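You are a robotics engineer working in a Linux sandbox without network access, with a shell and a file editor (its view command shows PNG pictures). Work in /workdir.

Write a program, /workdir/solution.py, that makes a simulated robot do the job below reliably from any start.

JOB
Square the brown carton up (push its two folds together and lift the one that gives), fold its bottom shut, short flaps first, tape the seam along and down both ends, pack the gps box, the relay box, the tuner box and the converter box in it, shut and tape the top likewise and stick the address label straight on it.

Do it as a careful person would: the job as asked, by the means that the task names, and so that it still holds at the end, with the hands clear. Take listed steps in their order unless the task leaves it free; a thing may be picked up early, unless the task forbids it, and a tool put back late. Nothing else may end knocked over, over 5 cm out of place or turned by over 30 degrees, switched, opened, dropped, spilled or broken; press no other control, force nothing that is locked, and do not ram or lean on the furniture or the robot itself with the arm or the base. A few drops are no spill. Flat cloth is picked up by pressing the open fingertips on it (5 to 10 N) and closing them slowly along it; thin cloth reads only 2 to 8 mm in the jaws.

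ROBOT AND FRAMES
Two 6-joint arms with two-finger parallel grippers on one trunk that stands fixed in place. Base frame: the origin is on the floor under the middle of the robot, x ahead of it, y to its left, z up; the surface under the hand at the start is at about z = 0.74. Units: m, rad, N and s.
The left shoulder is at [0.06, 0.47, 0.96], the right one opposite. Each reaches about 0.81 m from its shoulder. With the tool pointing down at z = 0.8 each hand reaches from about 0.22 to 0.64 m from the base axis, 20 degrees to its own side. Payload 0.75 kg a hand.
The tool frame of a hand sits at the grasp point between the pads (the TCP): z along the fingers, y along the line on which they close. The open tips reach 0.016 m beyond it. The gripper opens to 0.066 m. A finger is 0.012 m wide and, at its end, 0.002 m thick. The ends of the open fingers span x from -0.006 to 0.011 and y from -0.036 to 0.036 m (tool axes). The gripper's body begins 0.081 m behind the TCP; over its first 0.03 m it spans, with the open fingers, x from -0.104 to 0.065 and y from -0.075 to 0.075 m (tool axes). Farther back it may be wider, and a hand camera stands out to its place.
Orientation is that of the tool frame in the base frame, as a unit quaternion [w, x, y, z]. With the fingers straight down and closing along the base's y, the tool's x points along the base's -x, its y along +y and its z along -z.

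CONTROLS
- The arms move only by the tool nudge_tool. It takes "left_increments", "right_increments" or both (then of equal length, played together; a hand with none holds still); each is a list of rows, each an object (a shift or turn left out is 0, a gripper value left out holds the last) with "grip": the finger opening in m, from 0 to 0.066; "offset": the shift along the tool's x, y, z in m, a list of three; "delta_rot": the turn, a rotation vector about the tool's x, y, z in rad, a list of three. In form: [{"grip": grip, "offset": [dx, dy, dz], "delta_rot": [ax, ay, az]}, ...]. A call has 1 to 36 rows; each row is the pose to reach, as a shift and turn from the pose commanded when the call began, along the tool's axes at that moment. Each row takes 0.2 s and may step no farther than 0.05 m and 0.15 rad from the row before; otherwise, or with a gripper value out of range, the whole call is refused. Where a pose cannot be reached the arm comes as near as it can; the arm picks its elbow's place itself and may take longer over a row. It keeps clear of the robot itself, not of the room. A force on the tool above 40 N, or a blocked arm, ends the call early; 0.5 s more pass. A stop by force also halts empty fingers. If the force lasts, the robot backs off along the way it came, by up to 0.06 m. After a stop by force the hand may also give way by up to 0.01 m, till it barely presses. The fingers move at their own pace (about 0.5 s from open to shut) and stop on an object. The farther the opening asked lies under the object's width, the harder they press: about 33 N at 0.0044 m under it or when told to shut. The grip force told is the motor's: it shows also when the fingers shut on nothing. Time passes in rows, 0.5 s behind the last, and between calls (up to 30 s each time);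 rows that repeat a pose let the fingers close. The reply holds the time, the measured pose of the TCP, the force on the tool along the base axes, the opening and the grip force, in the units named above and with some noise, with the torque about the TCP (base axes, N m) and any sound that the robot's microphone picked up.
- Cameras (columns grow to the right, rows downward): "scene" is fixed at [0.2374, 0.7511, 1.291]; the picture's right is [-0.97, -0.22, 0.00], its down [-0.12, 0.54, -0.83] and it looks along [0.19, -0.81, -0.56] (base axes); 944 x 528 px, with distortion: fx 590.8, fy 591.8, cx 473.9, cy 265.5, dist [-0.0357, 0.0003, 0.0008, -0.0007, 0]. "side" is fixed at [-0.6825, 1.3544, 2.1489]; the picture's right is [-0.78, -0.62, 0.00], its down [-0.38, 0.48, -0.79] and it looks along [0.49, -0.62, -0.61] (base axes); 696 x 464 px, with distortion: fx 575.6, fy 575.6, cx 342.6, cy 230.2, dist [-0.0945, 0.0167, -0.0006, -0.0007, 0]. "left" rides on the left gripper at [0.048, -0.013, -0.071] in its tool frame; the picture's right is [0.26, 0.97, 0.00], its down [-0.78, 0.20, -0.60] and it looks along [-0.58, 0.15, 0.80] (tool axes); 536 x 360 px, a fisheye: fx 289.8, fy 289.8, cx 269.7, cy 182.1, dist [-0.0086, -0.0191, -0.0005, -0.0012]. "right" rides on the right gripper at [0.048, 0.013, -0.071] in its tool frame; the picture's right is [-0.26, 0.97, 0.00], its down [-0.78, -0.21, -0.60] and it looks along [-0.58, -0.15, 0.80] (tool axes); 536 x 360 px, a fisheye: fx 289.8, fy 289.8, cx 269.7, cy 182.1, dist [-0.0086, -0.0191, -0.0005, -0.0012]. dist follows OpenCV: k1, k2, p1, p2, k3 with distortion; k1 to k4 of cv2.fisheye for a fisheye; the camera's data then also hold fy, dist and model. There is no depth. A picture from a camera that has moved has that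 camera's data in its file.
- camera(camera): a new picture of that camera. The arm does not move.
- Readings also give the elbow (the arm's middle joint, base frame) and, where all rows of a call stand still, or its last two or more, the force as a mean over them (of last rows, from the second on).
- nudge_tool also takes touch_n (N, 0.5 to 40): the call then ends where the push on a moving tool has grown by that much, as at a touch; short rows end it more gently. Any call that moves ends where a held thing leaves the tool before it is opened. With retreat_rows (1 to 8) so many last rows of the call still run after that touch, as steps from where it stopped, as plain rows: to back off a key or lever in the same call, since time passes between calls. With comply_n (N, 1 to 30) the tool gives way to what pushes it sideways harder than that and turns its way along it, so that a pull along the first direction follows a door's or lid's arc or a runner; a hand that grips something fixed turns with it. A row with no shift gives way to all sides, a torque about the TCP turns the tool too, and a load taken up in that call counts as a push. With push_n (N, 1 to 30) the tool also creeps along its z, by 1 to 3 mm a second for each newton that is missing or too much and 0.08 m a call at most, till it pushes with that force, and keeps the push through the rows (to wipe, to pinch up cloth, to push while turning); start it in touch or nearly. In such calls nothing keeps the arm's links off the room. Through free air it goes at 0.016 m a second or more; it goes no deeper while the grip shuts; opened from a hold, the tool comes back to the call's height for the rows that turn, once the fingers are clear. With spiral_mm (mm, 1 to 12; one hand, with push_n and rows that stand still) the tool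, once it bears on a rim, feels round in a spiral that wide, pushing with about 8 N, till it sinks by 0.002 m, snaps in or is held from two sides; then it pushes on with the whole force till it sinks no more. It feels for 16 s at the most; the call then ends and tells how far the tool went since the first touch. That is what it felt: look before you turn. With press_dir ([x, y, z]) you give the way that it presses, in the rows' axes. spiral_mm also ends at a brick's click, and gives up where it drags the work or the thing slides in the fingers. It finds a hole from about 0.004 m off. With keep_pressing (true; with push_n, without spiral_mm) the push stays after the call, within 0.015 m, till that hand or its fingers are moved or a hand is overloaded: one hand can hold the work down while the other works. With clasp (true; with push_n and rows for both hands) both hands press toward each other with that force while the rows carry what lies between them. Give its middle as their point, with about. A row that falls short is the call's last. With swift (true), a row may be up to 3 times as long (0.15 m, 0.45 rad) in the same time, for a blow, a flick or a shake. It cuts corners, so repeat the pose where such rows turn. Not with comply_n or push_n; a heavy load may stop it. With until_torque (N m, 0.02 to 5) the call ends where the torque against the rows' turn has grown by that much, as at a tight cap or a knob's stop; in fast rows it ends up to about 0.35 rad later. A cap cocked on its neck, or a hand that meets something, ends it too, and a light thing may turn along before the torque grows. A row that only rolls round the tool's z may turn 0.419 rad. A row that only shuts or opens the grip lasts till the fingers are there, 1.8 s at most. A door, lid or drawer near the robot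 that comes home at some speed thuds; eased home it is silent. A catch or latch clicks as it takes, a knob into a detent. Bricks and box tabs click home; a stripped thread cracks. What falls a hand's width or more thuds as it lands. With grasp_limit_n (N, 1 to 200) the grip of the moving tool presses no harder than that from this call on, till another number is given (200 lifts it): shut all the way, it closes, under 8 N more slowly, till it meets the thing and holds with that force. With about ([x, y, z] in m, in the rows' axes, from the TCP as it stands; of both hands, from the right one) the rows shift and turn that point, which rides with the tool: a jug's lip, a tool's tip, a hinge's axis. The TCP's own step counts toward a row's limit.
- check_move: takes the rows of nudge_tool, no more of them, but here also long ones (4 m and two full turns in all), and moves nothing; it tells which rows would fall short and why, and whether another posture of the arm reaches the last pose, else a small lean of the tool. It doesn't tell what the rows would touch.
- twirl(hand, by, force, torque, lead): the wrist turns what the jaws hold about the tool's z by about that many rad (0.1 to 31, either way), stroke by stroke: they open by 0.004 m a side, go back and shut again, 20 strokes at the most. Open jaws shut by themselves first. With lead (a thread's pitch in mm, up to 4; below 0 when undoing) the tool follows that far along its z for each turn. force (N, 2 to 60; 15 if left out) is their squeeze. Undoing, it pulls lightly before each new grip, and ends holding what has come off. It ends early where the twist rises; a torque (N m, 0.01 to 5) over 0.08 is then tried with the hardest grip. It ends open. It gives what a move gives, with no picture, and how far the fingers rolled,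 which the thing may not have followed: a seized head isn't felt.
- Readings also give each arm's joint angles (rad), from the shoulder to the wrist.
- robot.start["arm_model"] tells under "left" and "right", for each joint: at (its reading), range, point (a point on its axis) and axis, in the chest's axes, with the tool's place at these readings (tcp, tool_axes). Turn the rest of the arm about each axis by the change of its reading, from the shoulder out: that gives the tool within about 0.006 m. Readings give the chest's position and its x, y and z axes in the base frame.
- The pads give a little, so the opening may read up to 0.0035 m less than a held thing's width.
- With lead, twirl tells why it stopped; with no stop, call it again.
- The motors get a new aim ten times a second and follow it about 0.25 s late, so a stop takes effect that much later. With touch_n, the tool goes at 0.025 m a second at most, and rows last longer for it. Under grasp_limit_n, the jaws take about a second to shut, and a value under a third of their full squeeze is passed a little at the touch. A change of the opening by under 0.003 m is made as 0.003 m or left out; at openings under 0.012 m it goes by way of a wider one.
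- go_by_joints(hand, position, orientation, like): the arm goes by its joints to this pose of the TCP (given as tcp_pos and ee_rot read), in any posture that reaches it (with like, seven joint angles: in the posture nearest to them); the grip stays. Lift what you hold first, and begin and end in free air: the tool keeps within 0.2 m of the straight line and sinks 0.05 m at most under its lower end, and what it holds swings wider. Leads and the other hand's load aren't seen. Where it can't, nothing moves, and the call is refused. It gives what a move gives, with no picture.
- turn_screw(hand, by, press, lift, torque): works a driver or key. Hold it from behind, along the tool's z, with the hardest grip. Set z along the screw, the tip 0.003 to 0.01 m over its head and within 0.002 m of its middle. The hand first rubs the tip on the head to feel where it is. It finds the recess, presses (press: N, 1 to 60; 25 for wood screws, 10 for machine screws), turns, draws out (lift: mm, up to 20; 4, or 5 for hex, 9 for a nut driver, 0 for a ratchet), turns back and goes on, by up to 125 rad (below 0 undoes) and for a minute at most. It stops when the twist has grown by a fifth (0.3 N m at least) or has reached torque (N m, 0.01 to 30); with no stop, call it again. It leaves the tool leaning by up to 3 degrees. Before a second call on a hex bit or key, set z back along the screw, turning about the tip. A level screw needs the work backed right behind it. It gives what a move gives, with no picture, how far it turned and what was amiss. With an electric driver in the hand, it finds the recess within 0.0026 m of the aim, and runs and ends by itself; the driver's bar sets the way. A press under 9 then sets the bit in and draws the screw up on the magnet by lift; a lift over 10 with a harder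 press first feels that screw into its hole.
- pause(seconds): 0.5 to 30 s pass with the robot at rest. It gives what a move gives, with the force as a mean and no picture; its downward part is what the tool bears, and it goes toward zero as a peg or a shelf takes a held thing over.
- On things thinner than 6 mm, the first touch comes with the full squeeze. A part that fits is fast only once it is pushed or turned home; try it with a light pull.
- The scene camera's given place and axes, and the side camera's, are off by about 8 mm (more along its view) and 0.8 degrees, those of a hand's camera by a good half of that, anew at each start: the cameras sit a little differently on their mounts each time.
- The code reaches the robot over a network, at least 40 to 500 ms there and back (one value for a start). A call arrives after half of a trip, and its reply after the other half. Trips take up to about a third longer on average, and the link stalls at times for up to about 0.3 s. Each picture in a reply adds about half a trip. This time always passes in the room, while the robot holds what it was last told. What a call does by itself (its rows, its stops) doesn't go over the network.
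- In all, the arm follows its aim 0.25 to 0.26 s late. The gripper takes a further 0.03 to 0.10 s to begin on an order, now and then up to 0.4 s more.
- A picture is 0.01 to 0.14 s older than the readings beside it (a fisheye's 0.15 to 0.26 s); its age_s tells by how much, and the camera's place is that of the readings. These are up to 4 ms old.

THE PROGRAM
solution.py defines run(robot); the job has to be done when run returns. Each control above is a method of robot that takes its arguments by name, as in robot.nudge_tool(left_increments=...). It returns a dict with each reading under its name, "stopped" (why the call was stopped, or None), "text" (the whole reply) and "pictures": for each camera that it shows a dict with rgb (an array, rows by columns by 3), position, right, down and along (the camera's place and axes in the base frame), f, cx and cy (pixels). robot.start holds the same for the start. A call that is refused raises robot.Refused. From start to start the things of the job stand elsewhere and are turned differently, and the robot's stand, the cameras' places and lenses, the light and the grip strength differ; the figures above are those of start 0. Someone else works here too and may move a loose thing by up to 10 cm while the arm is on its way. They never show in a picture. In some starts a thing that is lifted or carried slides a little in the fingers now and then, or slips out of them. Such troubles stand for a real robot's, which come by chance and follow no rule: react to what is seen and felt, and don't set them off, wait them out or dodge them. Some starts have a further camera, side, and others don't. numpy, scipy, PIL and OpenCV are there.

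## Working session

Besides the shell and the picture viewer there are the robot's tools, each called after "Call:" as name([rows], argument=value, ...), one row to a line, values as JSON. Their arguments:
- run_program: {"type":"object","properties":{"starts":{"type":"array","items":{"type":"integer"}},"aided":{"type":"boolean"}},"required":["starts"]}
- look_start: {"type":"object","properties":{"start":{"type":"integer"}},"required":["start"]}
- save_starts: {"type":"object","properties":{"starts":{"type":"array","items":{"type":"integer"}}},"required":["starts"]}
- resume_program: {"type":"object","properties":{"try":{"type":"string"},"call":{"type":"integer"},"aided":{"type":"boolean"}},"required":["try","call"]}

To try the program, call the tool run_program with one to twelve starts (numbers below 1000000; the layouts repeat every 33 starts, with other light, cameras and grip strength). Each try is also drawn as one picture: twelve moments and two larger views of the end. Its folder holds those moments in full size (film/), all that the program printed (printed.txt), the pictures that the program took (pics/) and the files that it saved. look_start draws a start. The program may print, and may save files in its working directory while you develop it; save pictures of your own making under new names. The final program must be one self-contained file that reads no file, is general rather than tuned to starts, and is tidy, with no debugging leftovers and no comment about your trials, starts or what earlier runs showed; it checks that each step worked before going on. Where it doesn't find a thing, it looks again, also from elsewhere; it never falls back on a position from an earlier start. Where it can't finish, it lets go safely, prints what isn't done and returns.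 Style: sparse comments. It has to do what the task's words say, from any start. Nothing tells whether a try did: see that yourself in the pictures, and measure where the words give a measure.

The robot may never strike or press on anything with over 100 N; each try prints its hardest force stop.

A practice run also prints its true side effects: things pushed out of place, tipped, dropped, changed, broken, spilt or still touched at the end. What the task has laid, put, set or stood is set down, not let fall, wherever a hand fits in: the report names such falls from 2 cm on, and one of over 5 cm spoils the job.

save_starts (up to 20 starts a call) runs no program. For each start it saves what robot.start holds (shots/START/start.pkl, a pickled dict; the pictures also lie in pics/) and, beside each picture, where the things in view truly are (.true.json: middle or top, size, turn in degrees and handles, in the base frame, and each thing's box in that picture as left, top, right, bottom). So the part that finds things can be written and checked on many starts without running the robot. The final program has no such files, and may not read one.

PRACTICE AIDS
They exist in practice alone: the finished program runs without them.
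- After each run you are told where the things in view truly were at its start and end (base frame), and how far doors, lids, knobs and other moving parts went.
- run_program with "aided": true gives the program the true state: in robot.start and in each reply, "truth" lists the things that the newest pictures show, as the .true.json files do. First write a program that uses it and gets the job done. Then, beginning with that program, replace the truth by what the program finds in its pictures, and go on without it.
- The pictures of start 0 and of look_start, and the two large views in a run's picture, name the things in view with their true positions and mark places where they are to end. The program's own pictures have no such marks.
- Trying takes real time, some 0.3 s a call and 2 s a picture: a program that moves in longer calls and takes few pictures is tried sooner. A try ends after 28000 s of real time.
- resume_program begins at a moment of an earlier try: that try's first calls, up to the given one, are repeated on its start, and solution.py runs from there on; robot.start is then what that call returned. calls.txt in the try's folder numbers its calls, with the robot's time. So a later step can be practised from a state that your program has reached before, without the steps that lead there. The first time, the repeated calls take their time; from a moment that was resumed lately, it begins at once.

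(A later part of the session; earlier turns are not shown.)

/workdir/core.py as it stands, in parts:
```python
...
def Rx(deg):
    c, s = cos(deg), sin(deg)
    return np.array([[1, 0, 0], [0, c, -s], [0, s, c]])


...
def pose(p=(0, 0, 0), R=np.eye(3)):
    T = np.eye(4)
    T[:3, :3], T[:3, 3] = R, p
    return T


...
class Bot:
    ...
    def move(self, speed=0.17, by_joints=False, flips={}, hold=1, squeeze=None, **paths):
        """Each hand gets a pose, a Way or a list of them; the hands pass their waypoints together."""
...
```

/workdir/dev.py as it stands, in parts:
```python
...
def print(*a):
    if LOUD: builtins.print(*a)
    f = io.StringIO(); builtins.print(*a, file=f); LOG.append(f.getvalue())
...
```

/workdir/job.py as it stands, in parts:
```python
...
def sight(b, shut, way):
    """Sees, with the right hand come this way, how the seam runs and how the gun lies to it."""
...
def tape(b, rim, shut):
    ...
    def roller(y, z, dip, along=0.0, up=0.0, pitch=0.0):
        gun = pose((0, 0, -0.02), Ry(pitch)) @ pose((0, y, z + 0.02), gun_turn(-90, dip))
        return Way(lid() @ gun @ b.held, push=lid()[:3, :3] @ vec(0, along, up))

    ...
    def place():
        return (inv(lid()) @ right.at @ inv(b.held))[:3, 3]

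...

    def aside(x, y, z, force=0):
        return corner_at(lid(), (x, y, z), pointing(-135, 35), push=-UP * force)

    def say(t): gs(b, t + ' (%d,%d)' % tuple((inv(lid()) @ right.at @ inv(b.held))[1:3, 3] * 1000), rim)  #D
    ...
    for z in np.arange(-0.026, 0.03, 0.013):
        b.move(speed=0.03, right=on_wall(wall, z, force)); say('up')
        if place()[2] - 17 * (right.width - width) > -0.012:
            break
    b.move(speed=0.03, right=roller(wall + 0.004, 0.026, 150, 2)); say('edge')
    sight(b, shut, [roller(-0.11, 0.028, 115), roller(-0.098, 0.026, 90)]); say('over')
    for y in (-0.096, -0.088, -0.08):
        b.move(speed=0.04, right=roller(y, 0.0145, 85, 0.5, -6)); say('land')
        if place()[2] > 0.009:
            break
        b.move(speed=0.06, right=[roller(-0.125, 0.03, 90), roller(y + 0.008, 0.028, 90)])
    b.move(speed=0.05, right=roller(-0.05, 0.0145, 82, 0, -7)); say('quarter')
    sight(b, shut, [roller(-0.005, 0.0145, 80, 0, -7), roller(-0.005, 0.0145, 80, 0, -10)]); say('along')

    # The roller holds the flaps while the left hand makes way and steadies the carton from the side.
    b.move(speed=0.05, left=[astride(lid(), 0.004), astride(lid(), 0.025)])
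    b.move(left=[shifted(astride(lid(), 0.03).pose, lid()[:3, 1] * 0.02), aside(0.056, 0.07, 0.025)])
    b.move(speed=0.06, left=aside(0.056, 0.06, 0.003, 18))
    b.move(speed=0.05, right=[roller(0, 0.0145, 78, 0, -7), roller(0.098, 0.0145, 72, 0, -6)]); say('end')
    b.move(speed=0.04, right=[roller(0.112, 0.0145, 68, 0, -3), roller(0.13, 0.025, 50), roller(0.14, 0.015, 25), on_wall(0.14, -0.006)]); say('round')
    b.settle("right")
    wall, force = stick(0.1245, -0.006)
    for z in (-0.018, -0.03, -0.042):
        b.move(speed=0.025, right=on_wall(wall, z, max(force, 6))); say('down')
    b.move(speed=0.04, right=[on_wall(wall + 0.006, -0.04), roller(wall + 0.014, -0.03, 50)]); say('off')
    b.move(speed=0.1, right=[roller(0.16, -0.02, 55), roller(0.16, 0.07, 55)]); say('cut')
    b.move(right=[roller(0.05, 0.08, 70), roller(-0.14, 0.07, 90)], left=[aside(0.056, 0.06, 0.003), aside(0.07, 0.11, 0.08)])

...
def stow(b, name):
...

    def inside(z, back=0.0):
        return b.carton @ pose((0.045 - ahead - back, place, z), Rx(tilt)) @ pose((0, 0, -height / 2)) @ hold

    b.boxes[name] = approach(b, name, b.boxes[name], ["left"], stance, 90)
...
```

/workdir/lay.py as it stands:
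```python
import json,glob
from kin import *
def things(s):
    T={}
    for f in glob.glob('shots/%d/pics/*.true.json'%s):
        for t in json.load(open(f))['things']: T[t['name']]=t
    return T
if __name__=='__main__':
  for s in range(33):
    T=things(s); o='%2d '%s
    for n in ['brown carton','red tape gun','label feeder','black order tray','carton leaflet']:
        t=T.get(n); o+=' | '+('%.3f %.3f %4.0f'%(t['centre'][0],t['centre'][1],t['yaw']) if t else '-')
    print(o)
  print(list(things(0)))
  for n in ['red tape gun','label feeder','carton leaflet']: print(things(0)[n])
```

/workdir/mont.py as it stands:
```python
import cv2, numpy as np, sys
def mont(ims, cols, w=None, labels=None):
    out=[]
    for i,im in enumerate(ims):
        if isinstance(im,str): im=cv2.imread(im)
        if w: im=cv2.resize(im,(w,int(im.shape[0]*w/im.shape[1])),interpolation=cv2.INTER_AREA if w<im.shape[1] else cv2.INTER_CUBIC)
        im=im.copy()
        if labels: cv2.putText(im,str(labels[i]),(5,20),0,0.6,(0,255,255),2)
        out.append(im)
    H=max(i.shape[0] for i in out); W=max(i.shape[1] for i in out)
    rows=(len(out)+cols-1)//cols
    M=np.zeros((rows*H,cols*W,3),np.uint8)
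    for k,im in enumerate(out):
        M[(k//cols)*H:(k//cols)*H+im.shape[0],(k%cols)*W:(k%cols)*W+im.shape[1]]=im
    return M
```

```bash
cd /workdir; for r in 139 140 141 142 143 144; do for d in runs/${r}_start*; do grep -E "^T (along|end)|cover" $d/log.txt | sed -E 's/^T //; s/ \[[0-9]+ t.*//; s/  +/ /g' | awk -v d=${d#runs/} '/^along/{a=$2" "$6} /^end/{e=$2" "$3" "$6" "$8$9$10} /cover/{if(e!="")print d, a, "|", e, $2; e=""}'; done; done | awk '{split($2,p,","); print p[2]+0, $0}' | sort -n | cut -d' ' -f2- | head -45
```

```text
144_start77 (-9,7) F0,2 | (97,7) -1,97,14 F-2,-1 snap 9999901009999
142_start58 (-8,9) F0,2 | (95,8) 0,92,14 F-2,0 rip,rip,rip 9999999999999
144_start64 (-7,9) F0,1 | (100,7) -6,97,14 F-2,-2 snap 9999910108899
144_start76 (-2,9) F-1,3 | (103,9) 1,104,15 F-2,-1 rip 9999999008899
141_start46 (-10,10) F0,4 | (96,9) -3,95,14 F-2,3 rip,rip 5555555667777
142_start58 (-13,10) F0,7 | (93,10) 0,90,14 F-2,1 rip,rip 9999999999999
142_start59 (-12,10) F-1,5 | (94,11) 1,92,14 F-3,3 rip,rip 9999999999898
141_start45 (-12,11) F-2,5 | (93,12) -7,93,15 F-2,0 rip,rip 8888877888800
141_start48 (-11,11) F-2,5 | (93,12) -8,91,14 F-2,2 rip,rip 7777766668877
141_start53 (-10,11) F0,4 | (94,12) -2,89,14 F-1,2 rip,rip 5666677776588
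142_start60 (-11,11) F-1,5 | (93,11) 0,90,14 F-2,2 rip,rip 9999999999799
144_start64 (-11,11) F-1,6 | (93,11) -3,89,14 F-1,3 rip,rip 9999999998899
144_start64 (-9,11) F-1,4 | (96,10) 0,100,14 F-1,0 rip,rip 9999999999999
144_start65 (-8,11) F-1,1 | (100,10) -5,102,14 F-2,0 snap 9999903007699
144_start70 (-10,11) F-1,5 | (94,10) 0,92,14 F-2,2 rip,rip 9999999999999
144_start71 (-11,11) F-2,4 | (97,12) 0,94,14 F-3,2 rip,rip 9999999999899
144_start75 (-11,11) F-1,4 | (95,11) -2,98,15 F-2,2 rip,rip 9999899996699
141_start40 (-10,12) F0,3 | (96,13) 13,92,13 F-2,1 rip,rip 7777888888880
141_start40 (-13,12) F1,5 | (93,12) 1,90,14 F-3,2 rip,rip 7788888887788
141_start45 (-7,12) F-1,5 | (98,13) 2,95,15 F-2,2 rip,rip 8888777888900
141_start51 (-8,12) F-1,5 | (96,11) -1,96,14 F-2,3 rip,rip 7778888888890
141_start51 (-9,12) F0,6 | (94,13) 1,89,14 F-2,3 rip,rip 7778888888888
142_start57 (-7,12) F0,7 | (94,11) -6,93,14 F-3,3 rip,rip 9999999998799
142_start60 (-14,12) F-1,4 | (93,12) -2,92,14 F-3,1 rip,rip 9999999998799
142_start62 (-12,12) F-2,5 | (93,12) 0,91,14 F-3,2 rip,rip 9999999999899
144_start65 (-4,12) F-1,6 | (100,12) -7,105,14 F-3,0 rip,rip 9299999998999
144_start66 (-12,12) F0,6 | (94,12) -3,87,14 F-2,4 rip,rip 9999999998899
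144_start71 (-12,12) F-2,5 | (93,14) -2,92,14 F-3,4 rip,rip 9999999999999
144_start72 (-10,12) F-1,5 | (94,10) -2,91,14 F-3,0 rip,rip 9999999999999
144_start72 (-9,12) F-2,7 | (96,11) 2,92,14 F-3,3 rip,rip 9999999999999
144_start74 (-9,12) F-1,5 | (94,12) -1,92,14 F-1,2 rip,rip 9999999996599
144_start75 (-11,12) F-1,5 | (91,12) 1,91,14 F-2,3 rip,rip 9999999996699
141_start40 (-13,13) F-2,6 | (93,13) -1,90,14 F-3,2 rip,rip 7777888888889
141_start52 (-12,13) F0,6 | (91,13) 0,87,14 F-1,3 rip,rip 5667777775544
141_start53 (-11,13) F-2,6 | (94,13) 2,94,14 F-3,3 rip,rip 5666777785488
142_start54 (-10,13) F-1,8 | (91,14) -1,89,14 F-3,5 rip,rip 9999999997899
142_start55 (-12,13) F-1,8 | (94,11) -1,92,14 F-2,2 rip,rip 9999999999999
142_start56 (-11,13) F0,5 | (93,13) 0,90,14 F-2,2 rip,rip 9999999999989
142_start59 (-9,13) F-2,6 | (96,13) -4,92,14 F-2,3 rip,rip 9999999999998
142_start63 (-8,13) F-2,6 | (98,12) -1,95,14 F-3,3 rip,rip 9999999999999
144_start65 (-8,13) F-2,6 | (95,13) -1,98,14 F-3,3 rip,rip,rip 9999999999999
144_start70 (-6,13) F-1,6 | (96,12) 3,94,14 F-2,2 rip,rip 9999999999999
144_start74 (-12,13) F-1,7 | (95,13) 2,95,14 F-4,2 rip,rip 9999999997799
141_start45 (-12,14) F-2,7 | (92,16) -1,92,14 F-2,4 rip,rip 8888777888800
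141_start46 (-11,14) F-1,4 | (95,14) 1,93,14 F-2,2 rip,rip 5554556667770
```

```bash
cd /workdir; sed -n '/seen lying carton/,$p' runs/144_start67/log.txt | cut -c1-150 | head -60; ls runs/144_start67/pics | grep png | tail -48 | tr '\n' ' '
```

```text
seen lying carton [221 t505] l3,0,-1 F1,0,-2 r1,-2,0 F3,2,1 | ktf=1 454,-27,895 y-84 t180
pinched 2.4 2.4 [227 t522] l-1,-2,0 F-2,-2,2 r0,2,1 F1,0,1 | 453,-27,895 y-84 t180
carried [228 t526] l-2,-3,1 F-3,4,-1 r-2,1,3 F-4,-5,-2 | lbf=97 rbf=97 rtf=1 435,30,858 y-94 t106
foot [229 t528] l-2,-3,3 F0,1,5 r-2,1,3 F2,1,9 | ltf=1 rtf=-0 433,29,832 y-94 t106
rolled [230 t531] l1,-2,0 F3,-2,4 r2,0,0 F2,4,6 | lbf=96 ltf=2 rbf=96 455,28,792 y-95 t90
   find open carton: ok (781 .36 .89) (207 .18 .88) err 2,-1,-5 -0.3
seen open carton [237 t540] l-1,-1,0 F2,-3,1 r-2,1,-1 F1,4,1 | ltf=1 458,26,792 y-95 t90
== turn_over [237 t540] l-1,-1,0 F2,-3,1 r-2,1,-1 F1,4,1 |
   find gps box: ok (355 .81 .96) err -1,3,1 -0.5
   find gps box: ok (679 1.15 .96) err -1,-1,2 -0.2
gps box w 51.1 26.0 [248 t560] l1,1,-1 F-1,0,4 |
   find open carton: ok (462 .47 .85) err 0,-5,-1 -0.1
low w 51.1 [256 t575] l-6,-1,-9 F0,1,8 | 459,26,792 y-95 t89
   find open carton: ok (780 .36 .88) err 1,-2,-3 -0.1
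seen open carton [263 t586] l-1,-2,-2 F2,-3,0 r-3,1,1 F-2,-2,-3 | ftf=-0 458,26,792 y-95 t90
   at [37. -1. 20.] 175.0 1
   find relay box: ok (374 .76 .96) err 1,3,1 -0.1
   find relay box: ok (624 1.14 .96) err 1,3,2 -0.4
relay box w 51.1 26.0 [273 t604] l0,-1,0 F-1,0,2 |
   find open carton: ok (465 .49 .79) err 0,-5,0 -0.0
low w 51.1 [281 t618] l1,13,-39 F-8,0,32 | lbf=95 ltf=34 459,36,809 y-95 t90
Letting go: the relay box does not go down into the carton
   find open carton: ok (654 .32 .88) err 1,-2,-3 -0.4
seen open carton [293 t641] l0,1,0 F0,-1,-2 r0,0,1 F-2,-2,-1 | ltf=10 rbf=95 458,27,792 y-95 t90
   at [ 60. 356.  17.] 106.0 0
   inside green blue 0.029 green 0.000 orange 0.000 red 0.000
   find relay box: ok (381 .78 .96) err 2,2,1 0.1
   find relay box: ok (657 1.13 .96) err 1,3,2 0.0
relay box w 51.1 25.7 [307 t665] l1,-1,-1 F0,0,3 |
   find open carton: ok (403 .43 .80) err -2,-6,-1 -0.1
low w 51.1 [315 t680] l-3,9,-37 F-13,6,35 | ftf=1 ltf=43 459,40,812 y-95 t90
Letting go: the relay box does not go down into the carton
   find open carton: ok (619 .31 .88) err 1,-1,-4 -0.1
seen open carton [327 t702] l0,0,-2 F1,-1,-2 r0,0,0 F-1,-3,-3 | ltf=16 458,29,792 y-95 t90
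   at [ 64. 358.  17.] 107.0 0
   inside green blue 0.036 green 0.000 orange 0.000 red 0.000
   find relay box: ok (372 .76 .96) err 3,2,1 -0.6
   find relay box: ok (616 1.12 .96) err 1,3,2 -0.3
relay box w 51.1 25.4 [339 t724] l2,1,0 F-2,0,2 |
   find open carton: ok (392 .43 .79) err -1,-4,0 -0.2
low w 51.1 [347 t738] l-2,9,-34 F-9,2,30 | ftf=0 lbf=94 ltf=51 456,41,810 y-97 t90
Letting go: the relay box does not go down into the carton
   find open carton: ok (690 .33 .89) err 1,-1,-3 -0.7
seen open carton [359 t761] l0,0,0 F2,-2,1 r0,0,0 F-1,-3,-2 | ltf=18 rbf=94 454,32,792 y-97 t90
   at [ 60. 361.  17.] 108.0 0
   inside green blue 0.034 green 0.000 orange 0.000 red 0.000
['465,run', '1862,run', '1819,fill', '1681,pack'] <run_path>.Failed: the relay box could not be packed
071_right.png 100_left.png 101_right.png 117_left.png 118_right.png 132_left.png 133_right.png 145_left.png 146_right.png 162_right.png 166_right.png 172_right.png 186_left.png 197_left.png 202_left.png 230_left.png 231_right.png 235_left.png 236_right.png 244_left.png 245_right.png 258_left.png 259_right.png 276_left.png 277_right.png 281_left.png 286_left.png 291_right.png 303_left.png 304_right.png 308_left.png 313_left.png 318_right.png 335_left.png 336_right.png 339_left.png 343_left.png 348_left.png 354_right.png 371_left.png 372_right.png 375_left.png 379_left.png 382_left.png 387_right.png 404_left.png 405_right.png 408_left.png 
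```

```bash
cd /workdir; for d in runs/14[24]_start*; do echo -n "${d#runs/} "; grep -E "^low w|^   at " $d/log.txt | sed -E 's/\[[0-9]+ t[0-9]+\] //; s/low w [0-9.]+ //; s/ [0-9]+,-?[0-9]+,[0-9]+ y.*//; s/  +/ /g; s/\. / /g; s/(l|r)bf=[0-9]+ ?//g; s/ -?[0-9]+\.0 [0-9]+$//' | sed -n 3,6p | tr '\n' ';' | cut -c1-150; echo; done; ls runs/144_start67/film; cat runs/144_start67/calls.txt | sed -n 316,326p | cut -c1-120
```

```text
142_start54 l-3,-1,-4 F-1,0,3 |; at [25 64 21.];l-3,-2,-7 F-3,5,7 | ftf=-1; at [ 19 -55 20.];

142_start55 l-5,0,-7 F-2,0,8 |; at [30 61 22.];l-4,-3,-10 F0,3,7 | ftf=-1; at [ 13 -52 21.];

142_start56 
142_start57 
142_start58 l-3,-1,-5 F-1,0,7 |; at [24 63 20.];l-3,-3,-8 F-2,4,9 | ftf=-1; at [ 15 -55 19.];

142_start59 l-2,1,-5 F-1,1,6 |; at [26 59 20.];l-7,-3,-10 F0,1,8 |; at [ 17 -55 19.];

142_start60 l-2,2,-6 F1,0,6 |; at [24 61 20.];l-4,0,-8 F-1,1,8 | ftf=-1; at [ 16 -58 19.];

142_start61 l-4,1,-7 F0,0,5 |; at [31 58 20.];l-5,0,-11 F-1,3,9 | ftf=-1 rtf=1; at [ 19 -59 19.];

142_start62 l-3,-1,-3 F0,0,4 | ltf=0; at [24 61 21.];l-4,-1,-8 F-2,2,7 | ftf=-1; at [ 17 -59 20.];

142_start63 l-1,-3,-4 F0,-1,0 | ltf=-1; at [20 62 20.];l-6,-3,-4 F0,1,4 | ftf=-1; at [ 19 -57 19.];

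144_start64 l-4,1,-6 F-1,0,8 |; at [26 61 20.];l-7,-1,-9 F-2,3,10 | ftf=-1; at [ 21 -60 19.];

144_start65 l-5,3,-8 F-1,1,9 |; at [31 52 20.];l-6,-3,-9 F-3,6,10 |; at [ 18 -56 19.];

144_start66 l-4,0,-8 F-1,0,9 |; at [28 57 20.]; at [-57 313 16.];l-8,0,-11 F0,4,11 | ftf=-1;

144_start67 l1,13,-39 F-8,0,32 | ltf=34; at [ 60 356 17.];l-3,9,-37 F-13,6,35 | ftf=1 ltf=43; at [ 64 358 17.];

144_start69  at [33 1 20.];l-4,-2,-4 F0,-1,4 |; at [29 63 20.];l-5,-3,-7 F-1,2,8 | ftf=-1;

144_start70 l-3,0,-7 F-1,0,6 |; at [23 62 20.];l-6,-2,-8 F0,1,8 |; at [ 18 -56 19.];

144_start71 l-3,1,-7 F-1,0,8 |; at [29 59 20.];l-6,-2,-10 F-2,3,9 | ftf=-1; at [ 25 -56 19.];

144_start72  at [160 340 17.];l-5,0,-6 F0,0,7 |; at [30 60 20.];l-3,-1,-7 F-1,2,6 | ftf=-1;

144_start74 l-4,2,-8 F-1,0,8 | ftf=0; at [34 54 20.];l-8,-2,-10 F-2,5,10 |; at [ 22 -59 19.];

144_start75 l-3,1,-5 F-2,2,5 |; at [29 61 20.];l-3,-3,-8 F-3,4,10 | ftf=-1; at [ 16 -54 19.];

144_start76 l-2,-4,-7 F-1,1,4 | ftf=0 ltf=-0; at [19 64 20.];l-5,-4,-9 F-1,3,7 | ftf=-1; at [ 14 -50 19.];

144_start77 l-4,-1,-6 F-1,0,6 |; at [25 64 20.];l-5,-1,-9 F-1,1,6 | ftf=-1; at [ 15 -55 19.];

00_0s.png
01_25s.png
02_52s.png
03_112s.png
04_140s.png
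05_179s.png
06_236s.png
07_306s.png
08_383s.png
09_482s.png
10_632s.png
11_767s.png
316 682.7 s nudge_tool
317 686.0 s nudge_tool
318 689.6 s nudge_tool
319 690.5 s go_by_joints
320 691.5 s go_by_joints
321 693.0 s nudge_tool
322 695.2 s nudge_tool
323 698.0 s nudge_tool
324 701.3 s nudge_tool
325 702.5 s pause
326 702.8 s camera
```

```bash
cd /workdir; grep -l "held thing left" runs/1[34]*/log.txt; for f in $(grep -l "held thing left" runs/1[34]*/log.txt); do echo $f; grep -E -B2 -A6 "^STOP.*held thing" $f | cut -c1-230; done; sed -n 1,36p aid.py | cut -c1-220
```

```text
runs/138_start38/log.txt
runs/141_start49/log.txt
runs/141_start52/log.txt
runs/142_start63/log.txt
runs/144_start76/log.txt
runs/138_start38/log.txt
T cut (161,66) -4,162,63 r0,7,-1 x0 F1,-6  w21.6 snap
MOVED 175 red tape gun [0.245, 0.078, 1.124] -45.0 [0.528, -0.191, 1.125] -136.0 0.06
STOP 176 nudge_tool stopped in row 5 (right hand): the held thing left the tool; the commanded pose is now the measured one ['make_bottom', 'close', 'return_gun', 'move', 'play']
EXTRA thud the held thing left the tool; the commanded pose is now the measured one
['459,run', '1676,run', '1647,make_bottom', '1494,close', '1387,return_gun', '322,move', '288,play'] <run_path>.Stopped: stopped in row 5 (right hand): the held thing left the tool; the commanded pose is now the measured one
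runs/141_start49/log.txt
tuner box w 34.3 31.4 [371 t842] l1,-3,-3 F-2,1,2 |
MOVED 372 tuner box [0.509, 0.314, 0.756] 127.0 [0.542, 0.366, 0.756] 142.0 0.19
STOP 372 nudge_tool stopped in row 8 (left hand): the held thing left the tool; the commanded pose is now the measured one ['fill', 'pack', 'stow', 'move', 'play']
EXTRA the held thing left the tool; the commanded pose is now the measured one
Letting go: stopped in row 8 (left hand): the held thing left the tool; the commanded pose is now the measured one
   find open carton: ok (665 .31 .91) err 5,-2,-3 -0.2
seen open carton [382 t858] l-1,-1,3 F3,-3,1 r-1,0,-1 F-2,-2,-2 |
   at [123. 343.  16.] 142.0 0
   inside orange blue 0.019 green 0.027 orange 0.000 red 0.000
runs/141_start52/log.txt
T down (134,-38) 13,127,-42 r1,7,-1 x1 F9,-6  w22.0 rip
T cut (163,68) 13,160,62 r0,7,-1 x2 F1,-7  w22.0 snap
STOP 184 nudge_tool stopped in row 8 (right hand): the held thing left the tool; the commanded pose is now the measured one ['make_bottom', 'close', 'return_gun', 'move', 'play']
EXTRA the held thing left the tool; the commanded pose is now the measured one
Letting go: stopped in row 8 (right hand): the held thing left the tool; the commanded pose is now the measured one
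   find taped bottom: ok (1296 .50 .79 .66) (652 .34 .74) (731 .33 .79) err -7,-2,-1 -1.1
seen taped bottom [194 t440] l-1,0,0 F-2,3,-2 r1,1,-1 F2,2,-1 | lbf=98 rbf=98 346,-111,866 y-42 t90
   cover 5667777775544
== make_bottom [198 t451] l-1,0,0 F0,-1,-1 r0,0,0 F-3,-2,-2 |
runs/142_start63/log.txt
converter box w 45.1 32.0 [324 t683] l1,-2,3 F0,0,5 |
MOVED 325 converter box [0.499, 0.232, 0.762] -71.0 [0.508, 0.237, 0.762] -73.0 0.12
STOP 325 nudge_tool stopped in row 5 (left hand): the held thing left the tool; the commanded pose is now the measured one ['fill', 'pack', 'stow', 'move', 'play']
EXTRA the held thing left the tool; the commanded pose is now the measured one
Letting go: stopped in row 5 (left hand): the held thing left the tool; the commanded pose is now the measured one
   find open carton: ok (669 .31 .97) err 6,1,2 0.6
seen open carton [335 t698] l0,-1,-1 F2,-4,0 r0,0,-2 F-1,-2,-2 |
   at [114. 264.  22.] -73.0 0
   inside red blue 0.031 green 0.073 orange 0.037 red 0.000
runs/144_start76/log.txt
   find tape gun: ok (608 .91 .68 .57) err 7,12,0 1.1
gripped 23.2 19.8 lean 8 [219 t457] l3,-2,5 F-1,0,27 r-4,-3,-1 F-4,-1,2 |
STOP 220 nudge_tool stopped in row 20 (right hand): the held thing left the tool; the commanded pose is now the measured one ['make_bottom', 'close', 'fetch_gun', 'move', 'play']
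EXTRA the held thing left the tool; the commanded pose is now the measured one
Letting go: stopped in row 20 (right hand): the held thing left the tool; the commanded pose is now the measured one
MOVED 226 red tape gun [0.469, -0.294, 0.769] -4.0 [0.69, -0.218, 0.769] -76.0 0.22
   find taped bottom: ok (1345 .55 .82 .72) (582 .31 .77) (611 .29 .76) err 7,4,-1 1.7
seen taped bottom [232 t478] l0,1,-1 F-2,2,-1 r-2,5,-2 F2,2,0 |
   cover 9999999007799

FINDS = []
DRY = {}
def now(n): return TRUTH.get('brown carton ' + n, {}).get('now', 0)
def true_carton():
    t = TRUTH['brown carton']; c = t['centre']; s = -0.075 * cos(now('left wall'))
    F = pose((c[0], c[1], TABLE), Rz(wrap(t['yaw'] + 90, 180)))
    if t['tilt'] < 30: return ('flat carton', F) if now('left wall') < 45 else ('tube', F @ pose((0.1255, s, 0)))
    if t['tilt'] > 150: return 'lying carton', F @ pose((0.0545, s, 0))
    end, first, x = ('bottom', 'upturned carton', 0.0768) if c[2] > 0.83 else ('top', 'open carton', -0.0768)
    a = lambda *w: min(now('%s %s flap' % (k, end)) for k in w)
    return 'shut ' + end if a('front', 'back') > 75 else 'tucked ' + end if a('left', 'right') > 75 else first, F @ pose((x, s, 0))
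def true_gun():
    t = TRUTH['red tape gun']; R = Rz(heading(vec(*t['centre']) - t['handles'][0]) - 10.25); return pose(t['centre'] - R @ vec(-0.141, 0.05, 0), R)
def true_thing(name):
    if name in BOXES: t = TRUTH[name]; return name, pose((*t['centre'][:2], t['foot_top_z'][0]), Rz(t['yaw'] + (0 if name == 'gps box' else 90)))
    if name == 'tray': t = TRUTH['black order tray']; return name, pose((*t['centre'][:2], TABLE), Rz(t['yaw']))
    if name == 'label': t = TRUTH['address label']; return name, pose(t['centre'], Rz(t['yaw'] + 90))
    return (name, true_gun()) if name == 'tape gun' else true_carton()
_find, _fit, _held, _look = find, fit, find_held, look
FITS = []
def fit(*a): FITS.append(_fit(*a)); return FITS[-1]
def find(views, hopes, reach=0.13, turn=35):
    first = next(iter(hopes))
    if DRY: return first, (true_thing(first)[1] if len(views) > 6 else hopes[first])
    FITS.clear(); name, F = _find(views, hopes, reach, turn); true = None
    o = '   find %s: %s' % (first, 'NONE' if not name else 'ok' if name == first else name.upper()) + ''.join(' (%.0f %s)' % (f.score, ' '.join('%.2f' % s for s in f.support).replace('0.', '.')) for f in FITS)
    try:
        true = true_thing(first); D = inv(true[1]) @ (F if name else FITS[0].pose); e = np.r_[D[:3, 3] * 1000, wrap(heading(D[:3, 0]), 180)]
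        o += ' err %d,%d,%d %.1f' % (*e[:3].round(), e[3]) + ('' if true[0].replace('shut', 'taped') == (name or '').replace('shut', 'taped') else ' TRULY ' + true[0]) + (' FAR' if norm(e[:2]) > 15 else '')
    except KeyError: pass
    print(o); FINDS.append(('find', list(views), (hopes, reach, turn), (name, F), true, dict(TRUTH))); return name, F
def find_held(view, held):
    if DRY: return GRASP
    views = [view]; H = _held(view, held); D = GRASP @ inv(H)
    print('   held %.1f r%.1f,%.1f' % (D[2, 3] * 1000, *np.degrees(rotvec(D[:3, :3])[:2])), FITS[-1].support.round(2)); FINDS.append(('held', views, (held,), H, None, dict(TRUTH))); return H
```

```bash
cd /workdir; sed -n 1,175p model.py
```

```text
# ------------------------------------------------------------------ shapes

TABLE, TOP, BOTTOM = 0.74, 0.1025, 0.1765
WALL, FLAP, CARD = 0.1015, 0.077, 0.0035


def panel(corner, u, v):
    return np.array([corner, corner + u, corner + u + v, corner + v], float)


def level(x, y, z):
    return panel(vec(-x, -y, z), vec(2 * x, 0, 0), vec(0, 2 * y, 0))


def outline(corners, pieces=11, sides=slice(None)):
    runs = np.linspace(corners, np.roll(corners, -1, 0), pieces + 1)[:, sides]
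    return np.stack([runs[:-1], runs[1:]], 2).reshape(-1, 2, 3)


def dots(face, us, vs):
    return vec(*(face[0] + (face[1] - face[0]) * u + (face[3] - face[0]) * v for u, v in product(us, vs)))


def ring(centre, radius, count):
    return centre + vec(*(Rz(a)[:, 0] for a in np.arange(count) * 360 / count)) * radius


def block(x, y, low, high):
    top = level(x, y, high)
    return [top, *(panel(a, c - a, UP * (low - high)) for a, c in zip(top, np.roll(top, -1, 0)))]


def card(faces, edges):
    return Shape(np.vstack(edges), faces, {"brown": np.vstack([dots(face, (0.1, 0.9), (0.15, 0.85)) for face in faces])})


def flat_carton():
    """Its upper layer, a short wall and a long one with their flaps."""
    walls, flaps = [], []
    for left, right, half, z, drop in ((0.11, -0.04, 0.047, 0.007, 0.005), (-0.04, -0.26, 0.0505, 0.0122, 0)):
        along = vec(0, right - left, drop)
        walls.append(panel(vec(-half, left, z), along, vec(2 * half, 0, 0)))
        flaps += [panel(vec(s * half, left - CARD, z), along + vec(0, 2 * CARD, 0), vec(s * 0.075, 0, 0)) for s in (1, -1)]
    return card(walls + flaps, [*map(outline, walls), *(outline(flap, sides=[1, 2, 3]) for flap in flaps)])


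def carton(rim, shear, shorts=0, longs=0):
    """Standing, with the upper flaps at these angles. If the rim is high, it stands on its other flaps."""
    corners = level(0.0775, 0.1122, 0)
    corners[:, 1] += shear * corners[:, 0]
    walls, flaps, foot = [], [], rim - 0.101
    for k, (a, c) in enumerate(zip(corners, np.roll(corners, -1, 0))):
        along, (angle, low) = unit(c - a), ((shorts, CARD), (longs, 0))[k % 2]
        inset, width = a + along * (CARD + 0.001), c - a - along * 2 * (CARD + 0.001)
        walls.append(panel(a + UP * (foot + low), c - a, UP * (WALL - 2 * low)))
        if longs < 80 or not low:
            flaps.append(panel(inset + UP * (rim - low), width, FLAP * (UP * cos(angle) + np.cross(UP, along) * sin(angle))))
        if foot > 0.01:
            flaps.append(panel(inset + UP * (foot + low), width, -UP * foot))
    return card(walls + flaps, [*(outline(wall, sides=[0, 1, 2]) for wall in walls), *(outline(flap, sides=[1, 2, 3]) for flap in flaps)])


def lying(rim, shear):
    return moved(carton(rim, -shear), pose((0, 0, 0.077), Ry(-90)))


def taped(rim, shear):
    """The tape runs down each end, and hides the seam."""
    shape, top = carton(rim, shear, 90, 90), level(0.024, 0.112, rim + 0.002)
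    tape = [top, *(panel(top[k], top[k + 1] - top[k], -UP * 0.045) for k in (0, 2))]
    bare = shape.edges[np.abs(carton(rim, 0, 90, 90).edges[..., 0]).max(1) > 0.003]
    return Shape(np.vstack([bare, *(outline(part, sides=[1, 3]) for part in tape)]), shape.faces,
                 {**shape.spots, "orange": dots(top, (0.15, 0.85), np.linspace(0.05, 0.95, 8))})


Box = namedtuple("Box", "colour size")
BOXES = {"gps box": Box("blue", (0.056, 0.052, 0.032)), "relay box": Box("green", (0.078, 0.052, 0.026)),
         "tuner box": Box("orange", (0.098, 0.036, 0.024)), "converter box": Box("red", (0.07, 0.046, 0.036))}


def box_shape(name):
    """A white label runs over the top between two coloured bands; on the gps box it runs crosswise."""
    colour, (length, width, height) = BOXES[name]
    faces = block(length / 2, width / 2, 0, height)
    top = np.roll(faces[0], name == "gps box", 0)
    label = dots(top, (0, 1), (0.2, 0.8))[[0, 2, 3, 1]]
    return Shape(np.vstack([outline(top, 6), outline(label, 6, [0, 2]), *(outline(face, 3, [1, 2]) for face in faces[1:])]), faces,
                 {colour: dots(top, np.linspace(0.1, 0.9, 12), (0.1, 0.9))})


# The gun's frame: its origin is the roller, its x runs from the handle forward and its z is the roll's axis.
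HUB = vec(-0.1045, 0.0595, 0)
GRASP = pose((-0.182, 0.033, -0.005), pointing(0, 90, 180))


def gun_shape():
    hub, handle = HUB + UP * 0.025, np.array(block(0.0615, 0.0106, -0.0135, 0.0135)) + vec(-0.23, 0.033, 0)
    edges = [outline(ring(hub, radius, 48), 1) for radius in (0.0368, 0.0528)] + [outline(handle[0], 10)]
    return Shape(np.vstack(edges), handle, {"red": np.vstack([ring(hub, 0.028, 12), dots(handle[0], np.linspace(0.1, 0.9, 8), (0.2, 0.8))]),
                                            "orange": ring(hub, 0.046, 16)})


def band_shape():
    """The gun as it is seen from ahead: the tape on its roll and its roller."""
    bands = [ring(HUB, 0.0528, 24), ring(0 * HUB, 0.0125, 6)]
    faces = [panel(a - UP * 0.03, c - a, UP * 0.06) for band in bands for a, c in zip(band, np.roll(band, -1, 0))]
    return Shape(np.vstack([outline(band + UP * z, 1) for band in bands for z in (-0.0245, 0.0245)]), faces,
                 {"orange": np.vstack([band + UP * z for band in bands for z in (-0.02, 0.02)])})


def moved(shape, T):
    return Shape(apply(T, shape.edges), apply(T, shape.faces), {name: apply(T, spots) for name, spots in shape.spots.items()})


def label_shape():
    face = level(0.057, 0.038, 0)
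    return Shape(outline(face), (), {"white": outline(face * 0.92, 4)[:, 0]})


def tray_shape():
    rim = level(0.1, 0.135, 0.008)
    return Shape(outline(rim), (), {"black": outline(rim * vec(0.94, 0.95, 1), 5)[:, 0]})


# A thing's shape, its height, the share of its edges that must be seen, its usual form and how far that may differ.
Look = namedtuple("Look", "build z need form give", defaults=((), ()))
LOOKS = {"flat carton": Look(flat_carton, TABLE, 0.17),
         "tube": Look(partial(lying, BOTTOM), TABLE, 0.22, (0,), (0.25,)),
         "upturned carton": Look(partial(carton, BOTTOM), TABLE, 0.2, (0,), (0.15,)),
         "tucked bottom": Look(partial(carton, BOTTOM), TABLE, 0.25, (0, 94), (0.15, 12)),
         "shut bottom": Look(partial(carton, BOTTOM, shorts=90, longs=90), TABLE, 0.3, (0,), (0.15,)),
         "ajar bottom": Look(partial(carton, BOTTOM), TABLE, 0.25, (0, 94, 45), (0.15, 5, 25)),
         "taped bottom": Look(partial(taped, BOTTOM), TABLE, 0.28, (0,), (0.1,)),
         "lying carton": Look(partial(lying, TOP), TABLE, 0.22, (0,), (0.1,)),
         "open carton": Look(partial(carton, TOP), TABLE, 0.2, (0,), (0.1,)),
         "tucked top": Look(partial(carton, TOP), TABLE, 0.25, (0, 94), (0.1, 12)),
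         "shut top": Look(partial(carton, TOP, shorts=90, longs=90), TABLE, 0.3, (0,), (0.1,)),
         "ajar top": Look(partial(carton, TOP), TABLE, 0.25, (0, 94, 45), (0.1, 5, 25)),
         "taped top": Look(partial(taped, TOP), TABLE, 0.28, (0,), (0.1,)),
         "tape gun": Look(gun_shape, TABLE + 0.029, 0.5),
         "label": Look(label_shape, TABLE + 0.075, 0.5),
         "tray": Look(tray_shape, TABLE, 0.4),
         **{name: Look(partial(box_shape, name), TABLE + 0.004, 0.4) for name in BOXES}}


def middle(name, F):
    points = points_of(LOOKS[name].build(*LOOKS[name].form))
    return apply(F, (points.min(0) + points.max(0)) / 2)


def find(views, hopes, reach=0.13, turn=35):
    """hopes: where each of some things, or states of a thing, would be. Gives the name and pose of the one that is seen."""
    fits = {}
    for name, near in hopes.items():
        build, z, need, form, give = LOOKS[name]
        found = fit(views, build, pose((*near[:2, 3], z), near[:3, :3]),
                    (reach, reach, min(0.001 * len(views) ** 2, 0.008), 0, 0, np.radians(turn), *give), form)
        if found.support[0] > need + 0.3 * (found.support[1:].min() < 0.3):
            fits[name] = found
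    name = max(fits, key=lambda name: fits[name].score, default=None)
    return name, name and fits[name].pose


def find_held(view, held):
    """Corrects the tool's pose in the frame of the gun, which sits askew in the grip; the view is in the tool's frame."""
    facing = pose(R=np.roll(np.eye(3), -1, 0))
    found = fit([view], lambda: moved(band_shape(), inv(facing)), inv(held) @ facing, (0.03, 0.012, 0.012, 0, 0.2, 0.15))
    if found.support.min() < 0.35:
        return held
    D = held @ found.pose @ inv(facing)
    return inv(pose(D[:3, 3] * UP, D[:3, :3])) @ held
```

```bash
cd /workdir; python3 -c "
from mont import *
import glob
fs=[sorted(glob.glob('runs/%s/film/*.png'%r))[-1] for r in ('138_start38','141_start52','144_start76')]
print([cv2.imread(f).shape for f in fs])
cv2.imwrite('/tmp/m.png',mont(fs,2,800,['38','52','76']))
"; grep -E "red tape gun|tape gun" runs/141_start52/log.txt | tail -5 | cut -c1-200; grep -n "def gun_truth" -A14 dev.py aid.py | cut -c1-220
```

```text
[(400, 640, 3), (400, 640, 3), (400, 640, 3)]
Letting go: the tape gun is not to be seen
   find tape gun: NONE (-45 .11 .10 .66) err 116,71,-349 78.0 TRULY tape gun FAR
   find tape gun: ok (174 .51 .92 .60) err 168,97,-349 76.2 FAR
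   find tape gun: NONE (-6 .32 .00 .00) err 265,-141,-349 16.0 TRULY tape gun FAR
   find tape gun: ok (180 .53 .92 .63) err 153,110,-349 85.5 FAR
dev.py:112:def gun_truth(R0, w=1.0):
dev.py-113-    from scipy.optimize import least_squares
dev.py-114-    GC, GH = vec(-0.141, 0.05, 0), vec(-0.235, 0.033, 0)
dev.py-115-    t = TRUTH['red tape gun']; c = vec(*t['centre']); d = c - vec(*t['handles'][0])
dev.py-116-    def f(x):
dev.py-117-        R = rot(x) @ R0; y = np.radians(t['yaw'])
dev.py-118-        return np.r_[(R @ (GC - GH) - d) / 0.096, w * (np.arccos(np.clip(R[2, 2], -1, 1)) - np.radians(t['tilt'])), w * 0.3 * (R[1, 0] * np.cos(y) - R[0, 0] * np.sin(y)) * np.hypot(R[0, 0], R[1, 0]), 0.01 * x]
dev.py-119-    R = rot(least_squares(f, np.zeros(3) + 0.01).x) @ R0
dev.py-120-    return pose(c - R @ GC, R)
dev.py-121-def gun_show(b, H, B=np.eye(4)):
dev.py-122-    if 'Fake' in str(b.robot.r): return H
dev.py-123-    if not any(t['name'] == 'red tape gun' for t in b.robot.fresh): print('   gun unseen'); return H
dev.py-124-    G = gun_truth((b.right.at @ inv(H))[:3, :3], 0); D = inv(b.right.at @ inv(H)) @ G; L = inv(B) @ G
dev.py-125-    print('   roller', (L[:3, 3] * 1000).round(), 'el %.0f' % np.degrees(np.arctan2(-L[2, 0], L[2, 1])), 'off', (D[:3, 3] * 1000).round(), np.degrees(rotvec(D[:3, :3])).round(), 'w%.1f' % (b.right.width * 1000
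dev.py-126-    return inv(G) @ b.right.at
```

View /tmp/m.png

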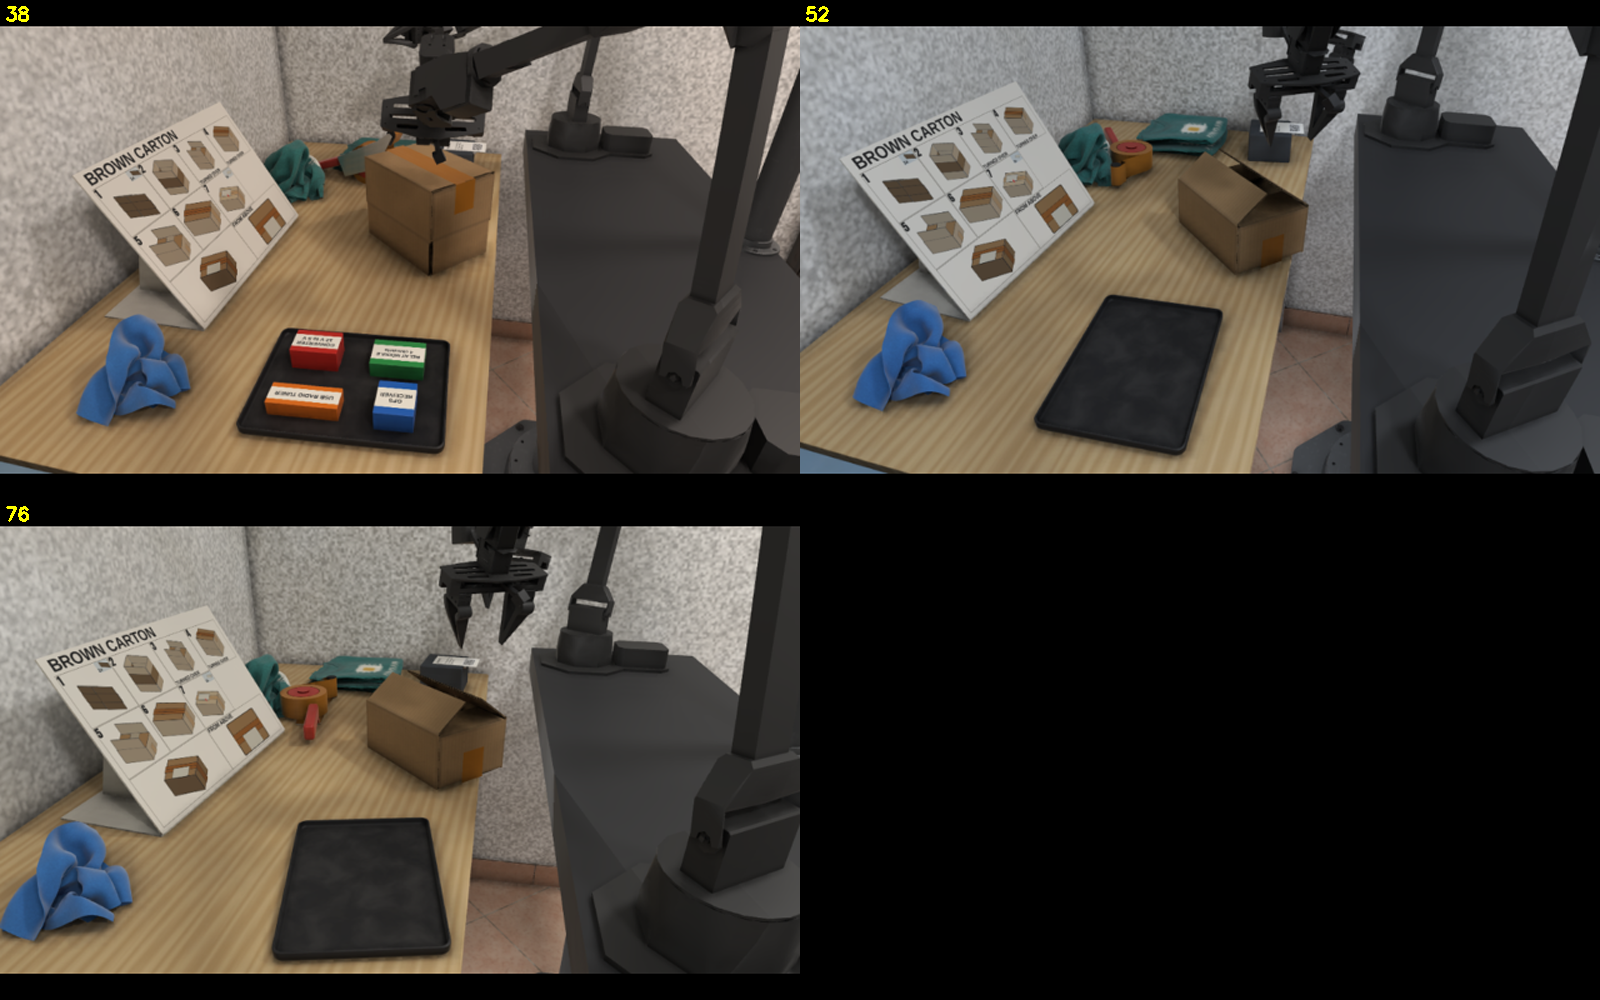

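```bash
cd /workdir; cp job.py job_144.py; python3 - <<'E'
s=open('job.py').read()
def rep(a,b):
    global s
    assert s.count(a)==1,(a,s.count(a)); s=s.replace(a,b)
rep('''    def aside(x, y, z, force=0):
''','''    def on_lid(y, dip, force):
        return roller(y, np.clip(felt, 0.004, 0.0165), dip, 0, -force)

    def aside(x, y, z, force=0):
''')
rep('''        if place()[2] > 0.009:
            break
''','''        felt = place()[2]
        if felt > 0.009:
            break
''')
rep('''    b.move(speed=0.05, right=roller(-0.05, 0.0145, 82, 0, -7)); say('quarter')
    sight(b, shut, [roller(-0.005, 0.0145, 80, 0, -7), roller(-0.005, 0.0145, 80, 0, -10)]); say('along')
''','''    b.move(speed=0.05, right=on_lid(-0.05, 82, 7)); say('quarter')
    felt = place()[2]
    sight(b, shut, [on_lid(-0.005, 80, 7), on_lid(-0.005, 80, 10)]); say('along')
    felt = place()[2]
''')
rep("right=[roller(0, 0.0145, 78, 0, -7), roller(0.098, 0.0145, 72, 0, -6)]","right=[on_lid(0, 78, 7), on_lid(0.098, 72, 6)]")
rep("right=[roller(0.112, 0.0145, 68, 0, -3), roller(0.13","right=[on_lid(0.112, 68, 3), roller(0.13")
rep('''    def inside(z, back=0.0):
        return b.carton @ pose((0.045 - ahead - back, place, z), Rx(tilt)) @ pose((0, 0, -height / 2)) @ hold
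''','''    # The hand leans the more until its body is past the edge of the short flap.
    def inside(z, back=0.0):
        lean = Rx(tilt * (1.5 if z > low else 1))
        return b.carton @ pose((0.045 - ahead - back, place, z), lean) @ pose((0, 0, -height / 2)) @ hold
''')
open('job.py','w').write(s)
E
./go; LOW=-0.01 python3 dry.py 3 4 6 2>&1 | tail -12; cat dry.py | head -60; cat x.py | head -20; cat go
```

```text
3 t871 l M12.9@531 q5 2.65@81 r M13.7@861 q5 2.89@392 ymin -0.59@437 gun 12.9 13.2
4 t873 l M12.9@533 q5 2.82@38 r M13.7@858 q5 2.89@392 ymin -0.59@438 gun 12.9 13.2
6 t874 l M13.0@448 q5 2.65@80 r M13.7@859 q5 2.89@392 ymin -0.59@438 gun 12.9 13.2
# kinematic dry run of solution.py:  dry.py layout|RUN:CALL [-v]
import sys,pickle,glob,numpy as np,os,io,contextlib
G={'__name__':'sol'}; exec(compile(open('/workdir/solution.py').read(),'solution.py','exec'),G); globals().update({k:v for k,v in G.items() if k[:2]!='__'})
import lay
BALL=np.array([(0,0,0,.014),(0,0,-.045,.035),(0,.055,-.095,.025),(0,-.055,-.095,.025),(-.085,0,-.085,.032),(-.05,0,-.1,.025),(.048,0,-.08,.022),(0,0,-.14,.04),(0,0,-.2,.035)]); RAD=np.r_[BALL[:,3],[.033]*4]
EDGE=np.array([(x,y,z) for xs,ys in (((-.015,.015),(-.075,.075)),((.065,),(-.02,.02)),((-.104,),(-.025,.025))) for x in xs for y in ys for z in (-.081,-.111)]+[(x,y,z) for x in (-.03,.03) for y in (-.03,.03) for z in (-.15,-.22)])
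def balls(h,q):
    T=forward(h,q); P=apply(T,BALL[:,:3]); e=SHOULDER[h]+UPPER*Rz(SIDE[h]*np.degrees(q[0]))@vec(np.sin(q[1]+CRANK),0,np.cos(q[1]+CRANK))
    return np.vstack([P,np.linspace(P[-1],e,6)[1:5]])
class Fake:
    class Refused(Exception): pass
    def __init__(s,arg):
        s.start=pickle.load(open('/workdir/shots/1/start.pkl','rb')); s.t=0; s.log=[]; s.full=[]; s.pics=s.start['pictures']
        s.q={h:np.delete(s.start[h+'_joint angles'],2) for h in HANDS}; s.g={h:0.066 for h in HANDS}
        s.cmd={h:forward(h,s.q[h]) for h in HANDS}
        if ':' in arg:
            r,n=arg.split(':'); e=[e for e in pickle.load(open(sorted(glob.glob('/workdir/runs/%s*/states.pkl'%r))[0],'rb')) if e[0]<=int(n)][-1]
            d=loads(e[2]); s.truth=list(e[3].values())
            for h in HANDS: s.q[h]=d['arm'][h].read; s.cmd[h]=d['arm'][h].sent
        else: s.truth=list(LAY[int(arg)].values())
        s.start=s.reply()
    def reply(s):
        r=dict(s.start); r.update(t=s.t,truth=s.truth,stopped=None)
        for h in HANDS: r[h+'_joint angles']=np.insert(s.q[h],2,0).tolist(); r[h+'_gripper_width']=s.g[h]; r[h+'_gripper_force']=float(os.environ.get('F',20))
        return r
    def go(s,h,T):
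        c=[inverse(h,T,f) for f in (1,-1)]
        if c[0] is None: print('DRY out of reach',h,T[:3,3],'t%d'%s.t); return
        q=min(c,key=lambda q:np.abs(q-s.q[h]).sum())+SAG[0]+SAG[1]*own_weight(h,s.q[h])
        if np.abs(q-s.q[h]).max()>0.4: print('DRY jump t%d'%s.t,h,s.q[h].round(2),q.round(2))
        s.q[h]=q; s.cmd[h]=T; s.full.append((h,s.t,q)); s.log.append((h,s.t,own_weight(h,q)[1],abs(q[4]),abs(q[3]),abs(q[5]),min((T[:3,3]-0.2*T[:3,2])[1],SHOULDER[h][1]+0.3*np.sin(q[1])*np.sin(SIDE[h]*q[0]))))
    def go_by_joints(s,hand,position,orientation,like):
        w,x,y,z=orientation; s.q[hand]=np.delete(like,2); s.go(hand,pose(position,Rotation.from_quat([x,y,z,w]).as_matrix())); s.t+=1; return s.reply()
    def nudge_tool(s,**k):
        R={h:k[h+'_increments'] for h in HANDS if h+'_increments' in k}; T0=dict(s.cmd); n=len(next(iter(R.values()))); near=low=9
        for i in range(n):
            for h in R:
                r=R[h][i]; T=T0[h]@pose(r['offset'],rot(r['delta_rot'])); d=gap(T,s.cmd[h])
                if d[0]>0.05 or d[1]>0.15: print('DRY row too long t%d'%s.t,h,d)
                s.go(h,T); s.g[h]=r.get('grip',s.g[h])
            A,B=(balls(h,s.q[h]) for h in HANDS); near=min(near,(norm(A[:,None]-B[None],axis=2)-RAD[:,None]-RAD[None]).min())
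            for h in R:
                P=apply(forward(h,s.q[h]),EDGE); low=min(low,np.maximum(P[:,0]-0.2,P[:,2]-0.833).min())
        if low<float(os.environ.get('LOW',0.006)): print('DRY platform %.0f t%d'%(low*1000,s.t),[f.name+':%d'%f.lineno for f in traceback.extract_stack() if f.filename=='solution.py'][-4:-3])
        if near<float(os.environ.get('NEAR',0.012)): print('DRY near %.0f t%d'%(near*1000,s.t),[f.name+':%d'%f.lineno for f in traceback.extract_stack() if f.filename=='solution.py'][-5:-3])
        s.t+=n*0.2+0.7; return s.reply()
    def camera(s,**k): return dict(pictures=s.pics,truth=s.truth)
    def pause(s,seconds): s.t+=seconds; return s.reply()
GT=[]
_t=G['tape']
def tp(b,*r): GT.append(b.robot.t); _t(b,*r); GT.append(b.robot.t)
G['tape']=tp
LAY=pickle.load(open('/workdir/layouts.pkl','rb')); os.chdir('/tmp'); DRY['on']=1; LOUD.append(1); print=builtins.print; G['calibrate']=lambda *a:9999; G['dumps']=lambda o:b''
for arg in [a for a in sys.argv[1:] if a!='-v']:
    TRUTH.clear(); f=Fake(arg)
    if os.environ.get('GUN'):
        x,y,a=eval(os.environ['GUN']); t=[t for t in f.truth if t['name']=='red tape gun'][0]; t['centre']=[x,y,.769]; t['handles']=[(vec(x,y,.769)+Rz(a)@vec(-.094,-.017,0)).tolist()]
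    out=io.StringIO()
    with contextlib.redirect_stdout(out): run(f)
    L=out.getvalue().splitlines()
def exp(b):
    LOUD.append(1); turn_over(b)
#!/bin/bash
# go            -> whole job;   go RUN CALL 'python code' -> resume
if [ -z "$1" ]; then cat > main.py <<X
@safe
def run(robot):
    b = Bot(Spy(robot))
    for step in STEPS[:${N:-99}]: step(b); show(b, '== ' + step.__name__)
X
else cat > main.py <<X
@safe
def run(robot):
    b = resumed(robot, '$1', $2)
    $3
    for step in STEPS[${4:-99}:${N:-99}]: step(b); show(b, '== ' + step.__name__)
X
fi
./mk see.py cal.py fit.py model.py ${EYES:-aid.py} job.py ${X:-} main.py
```

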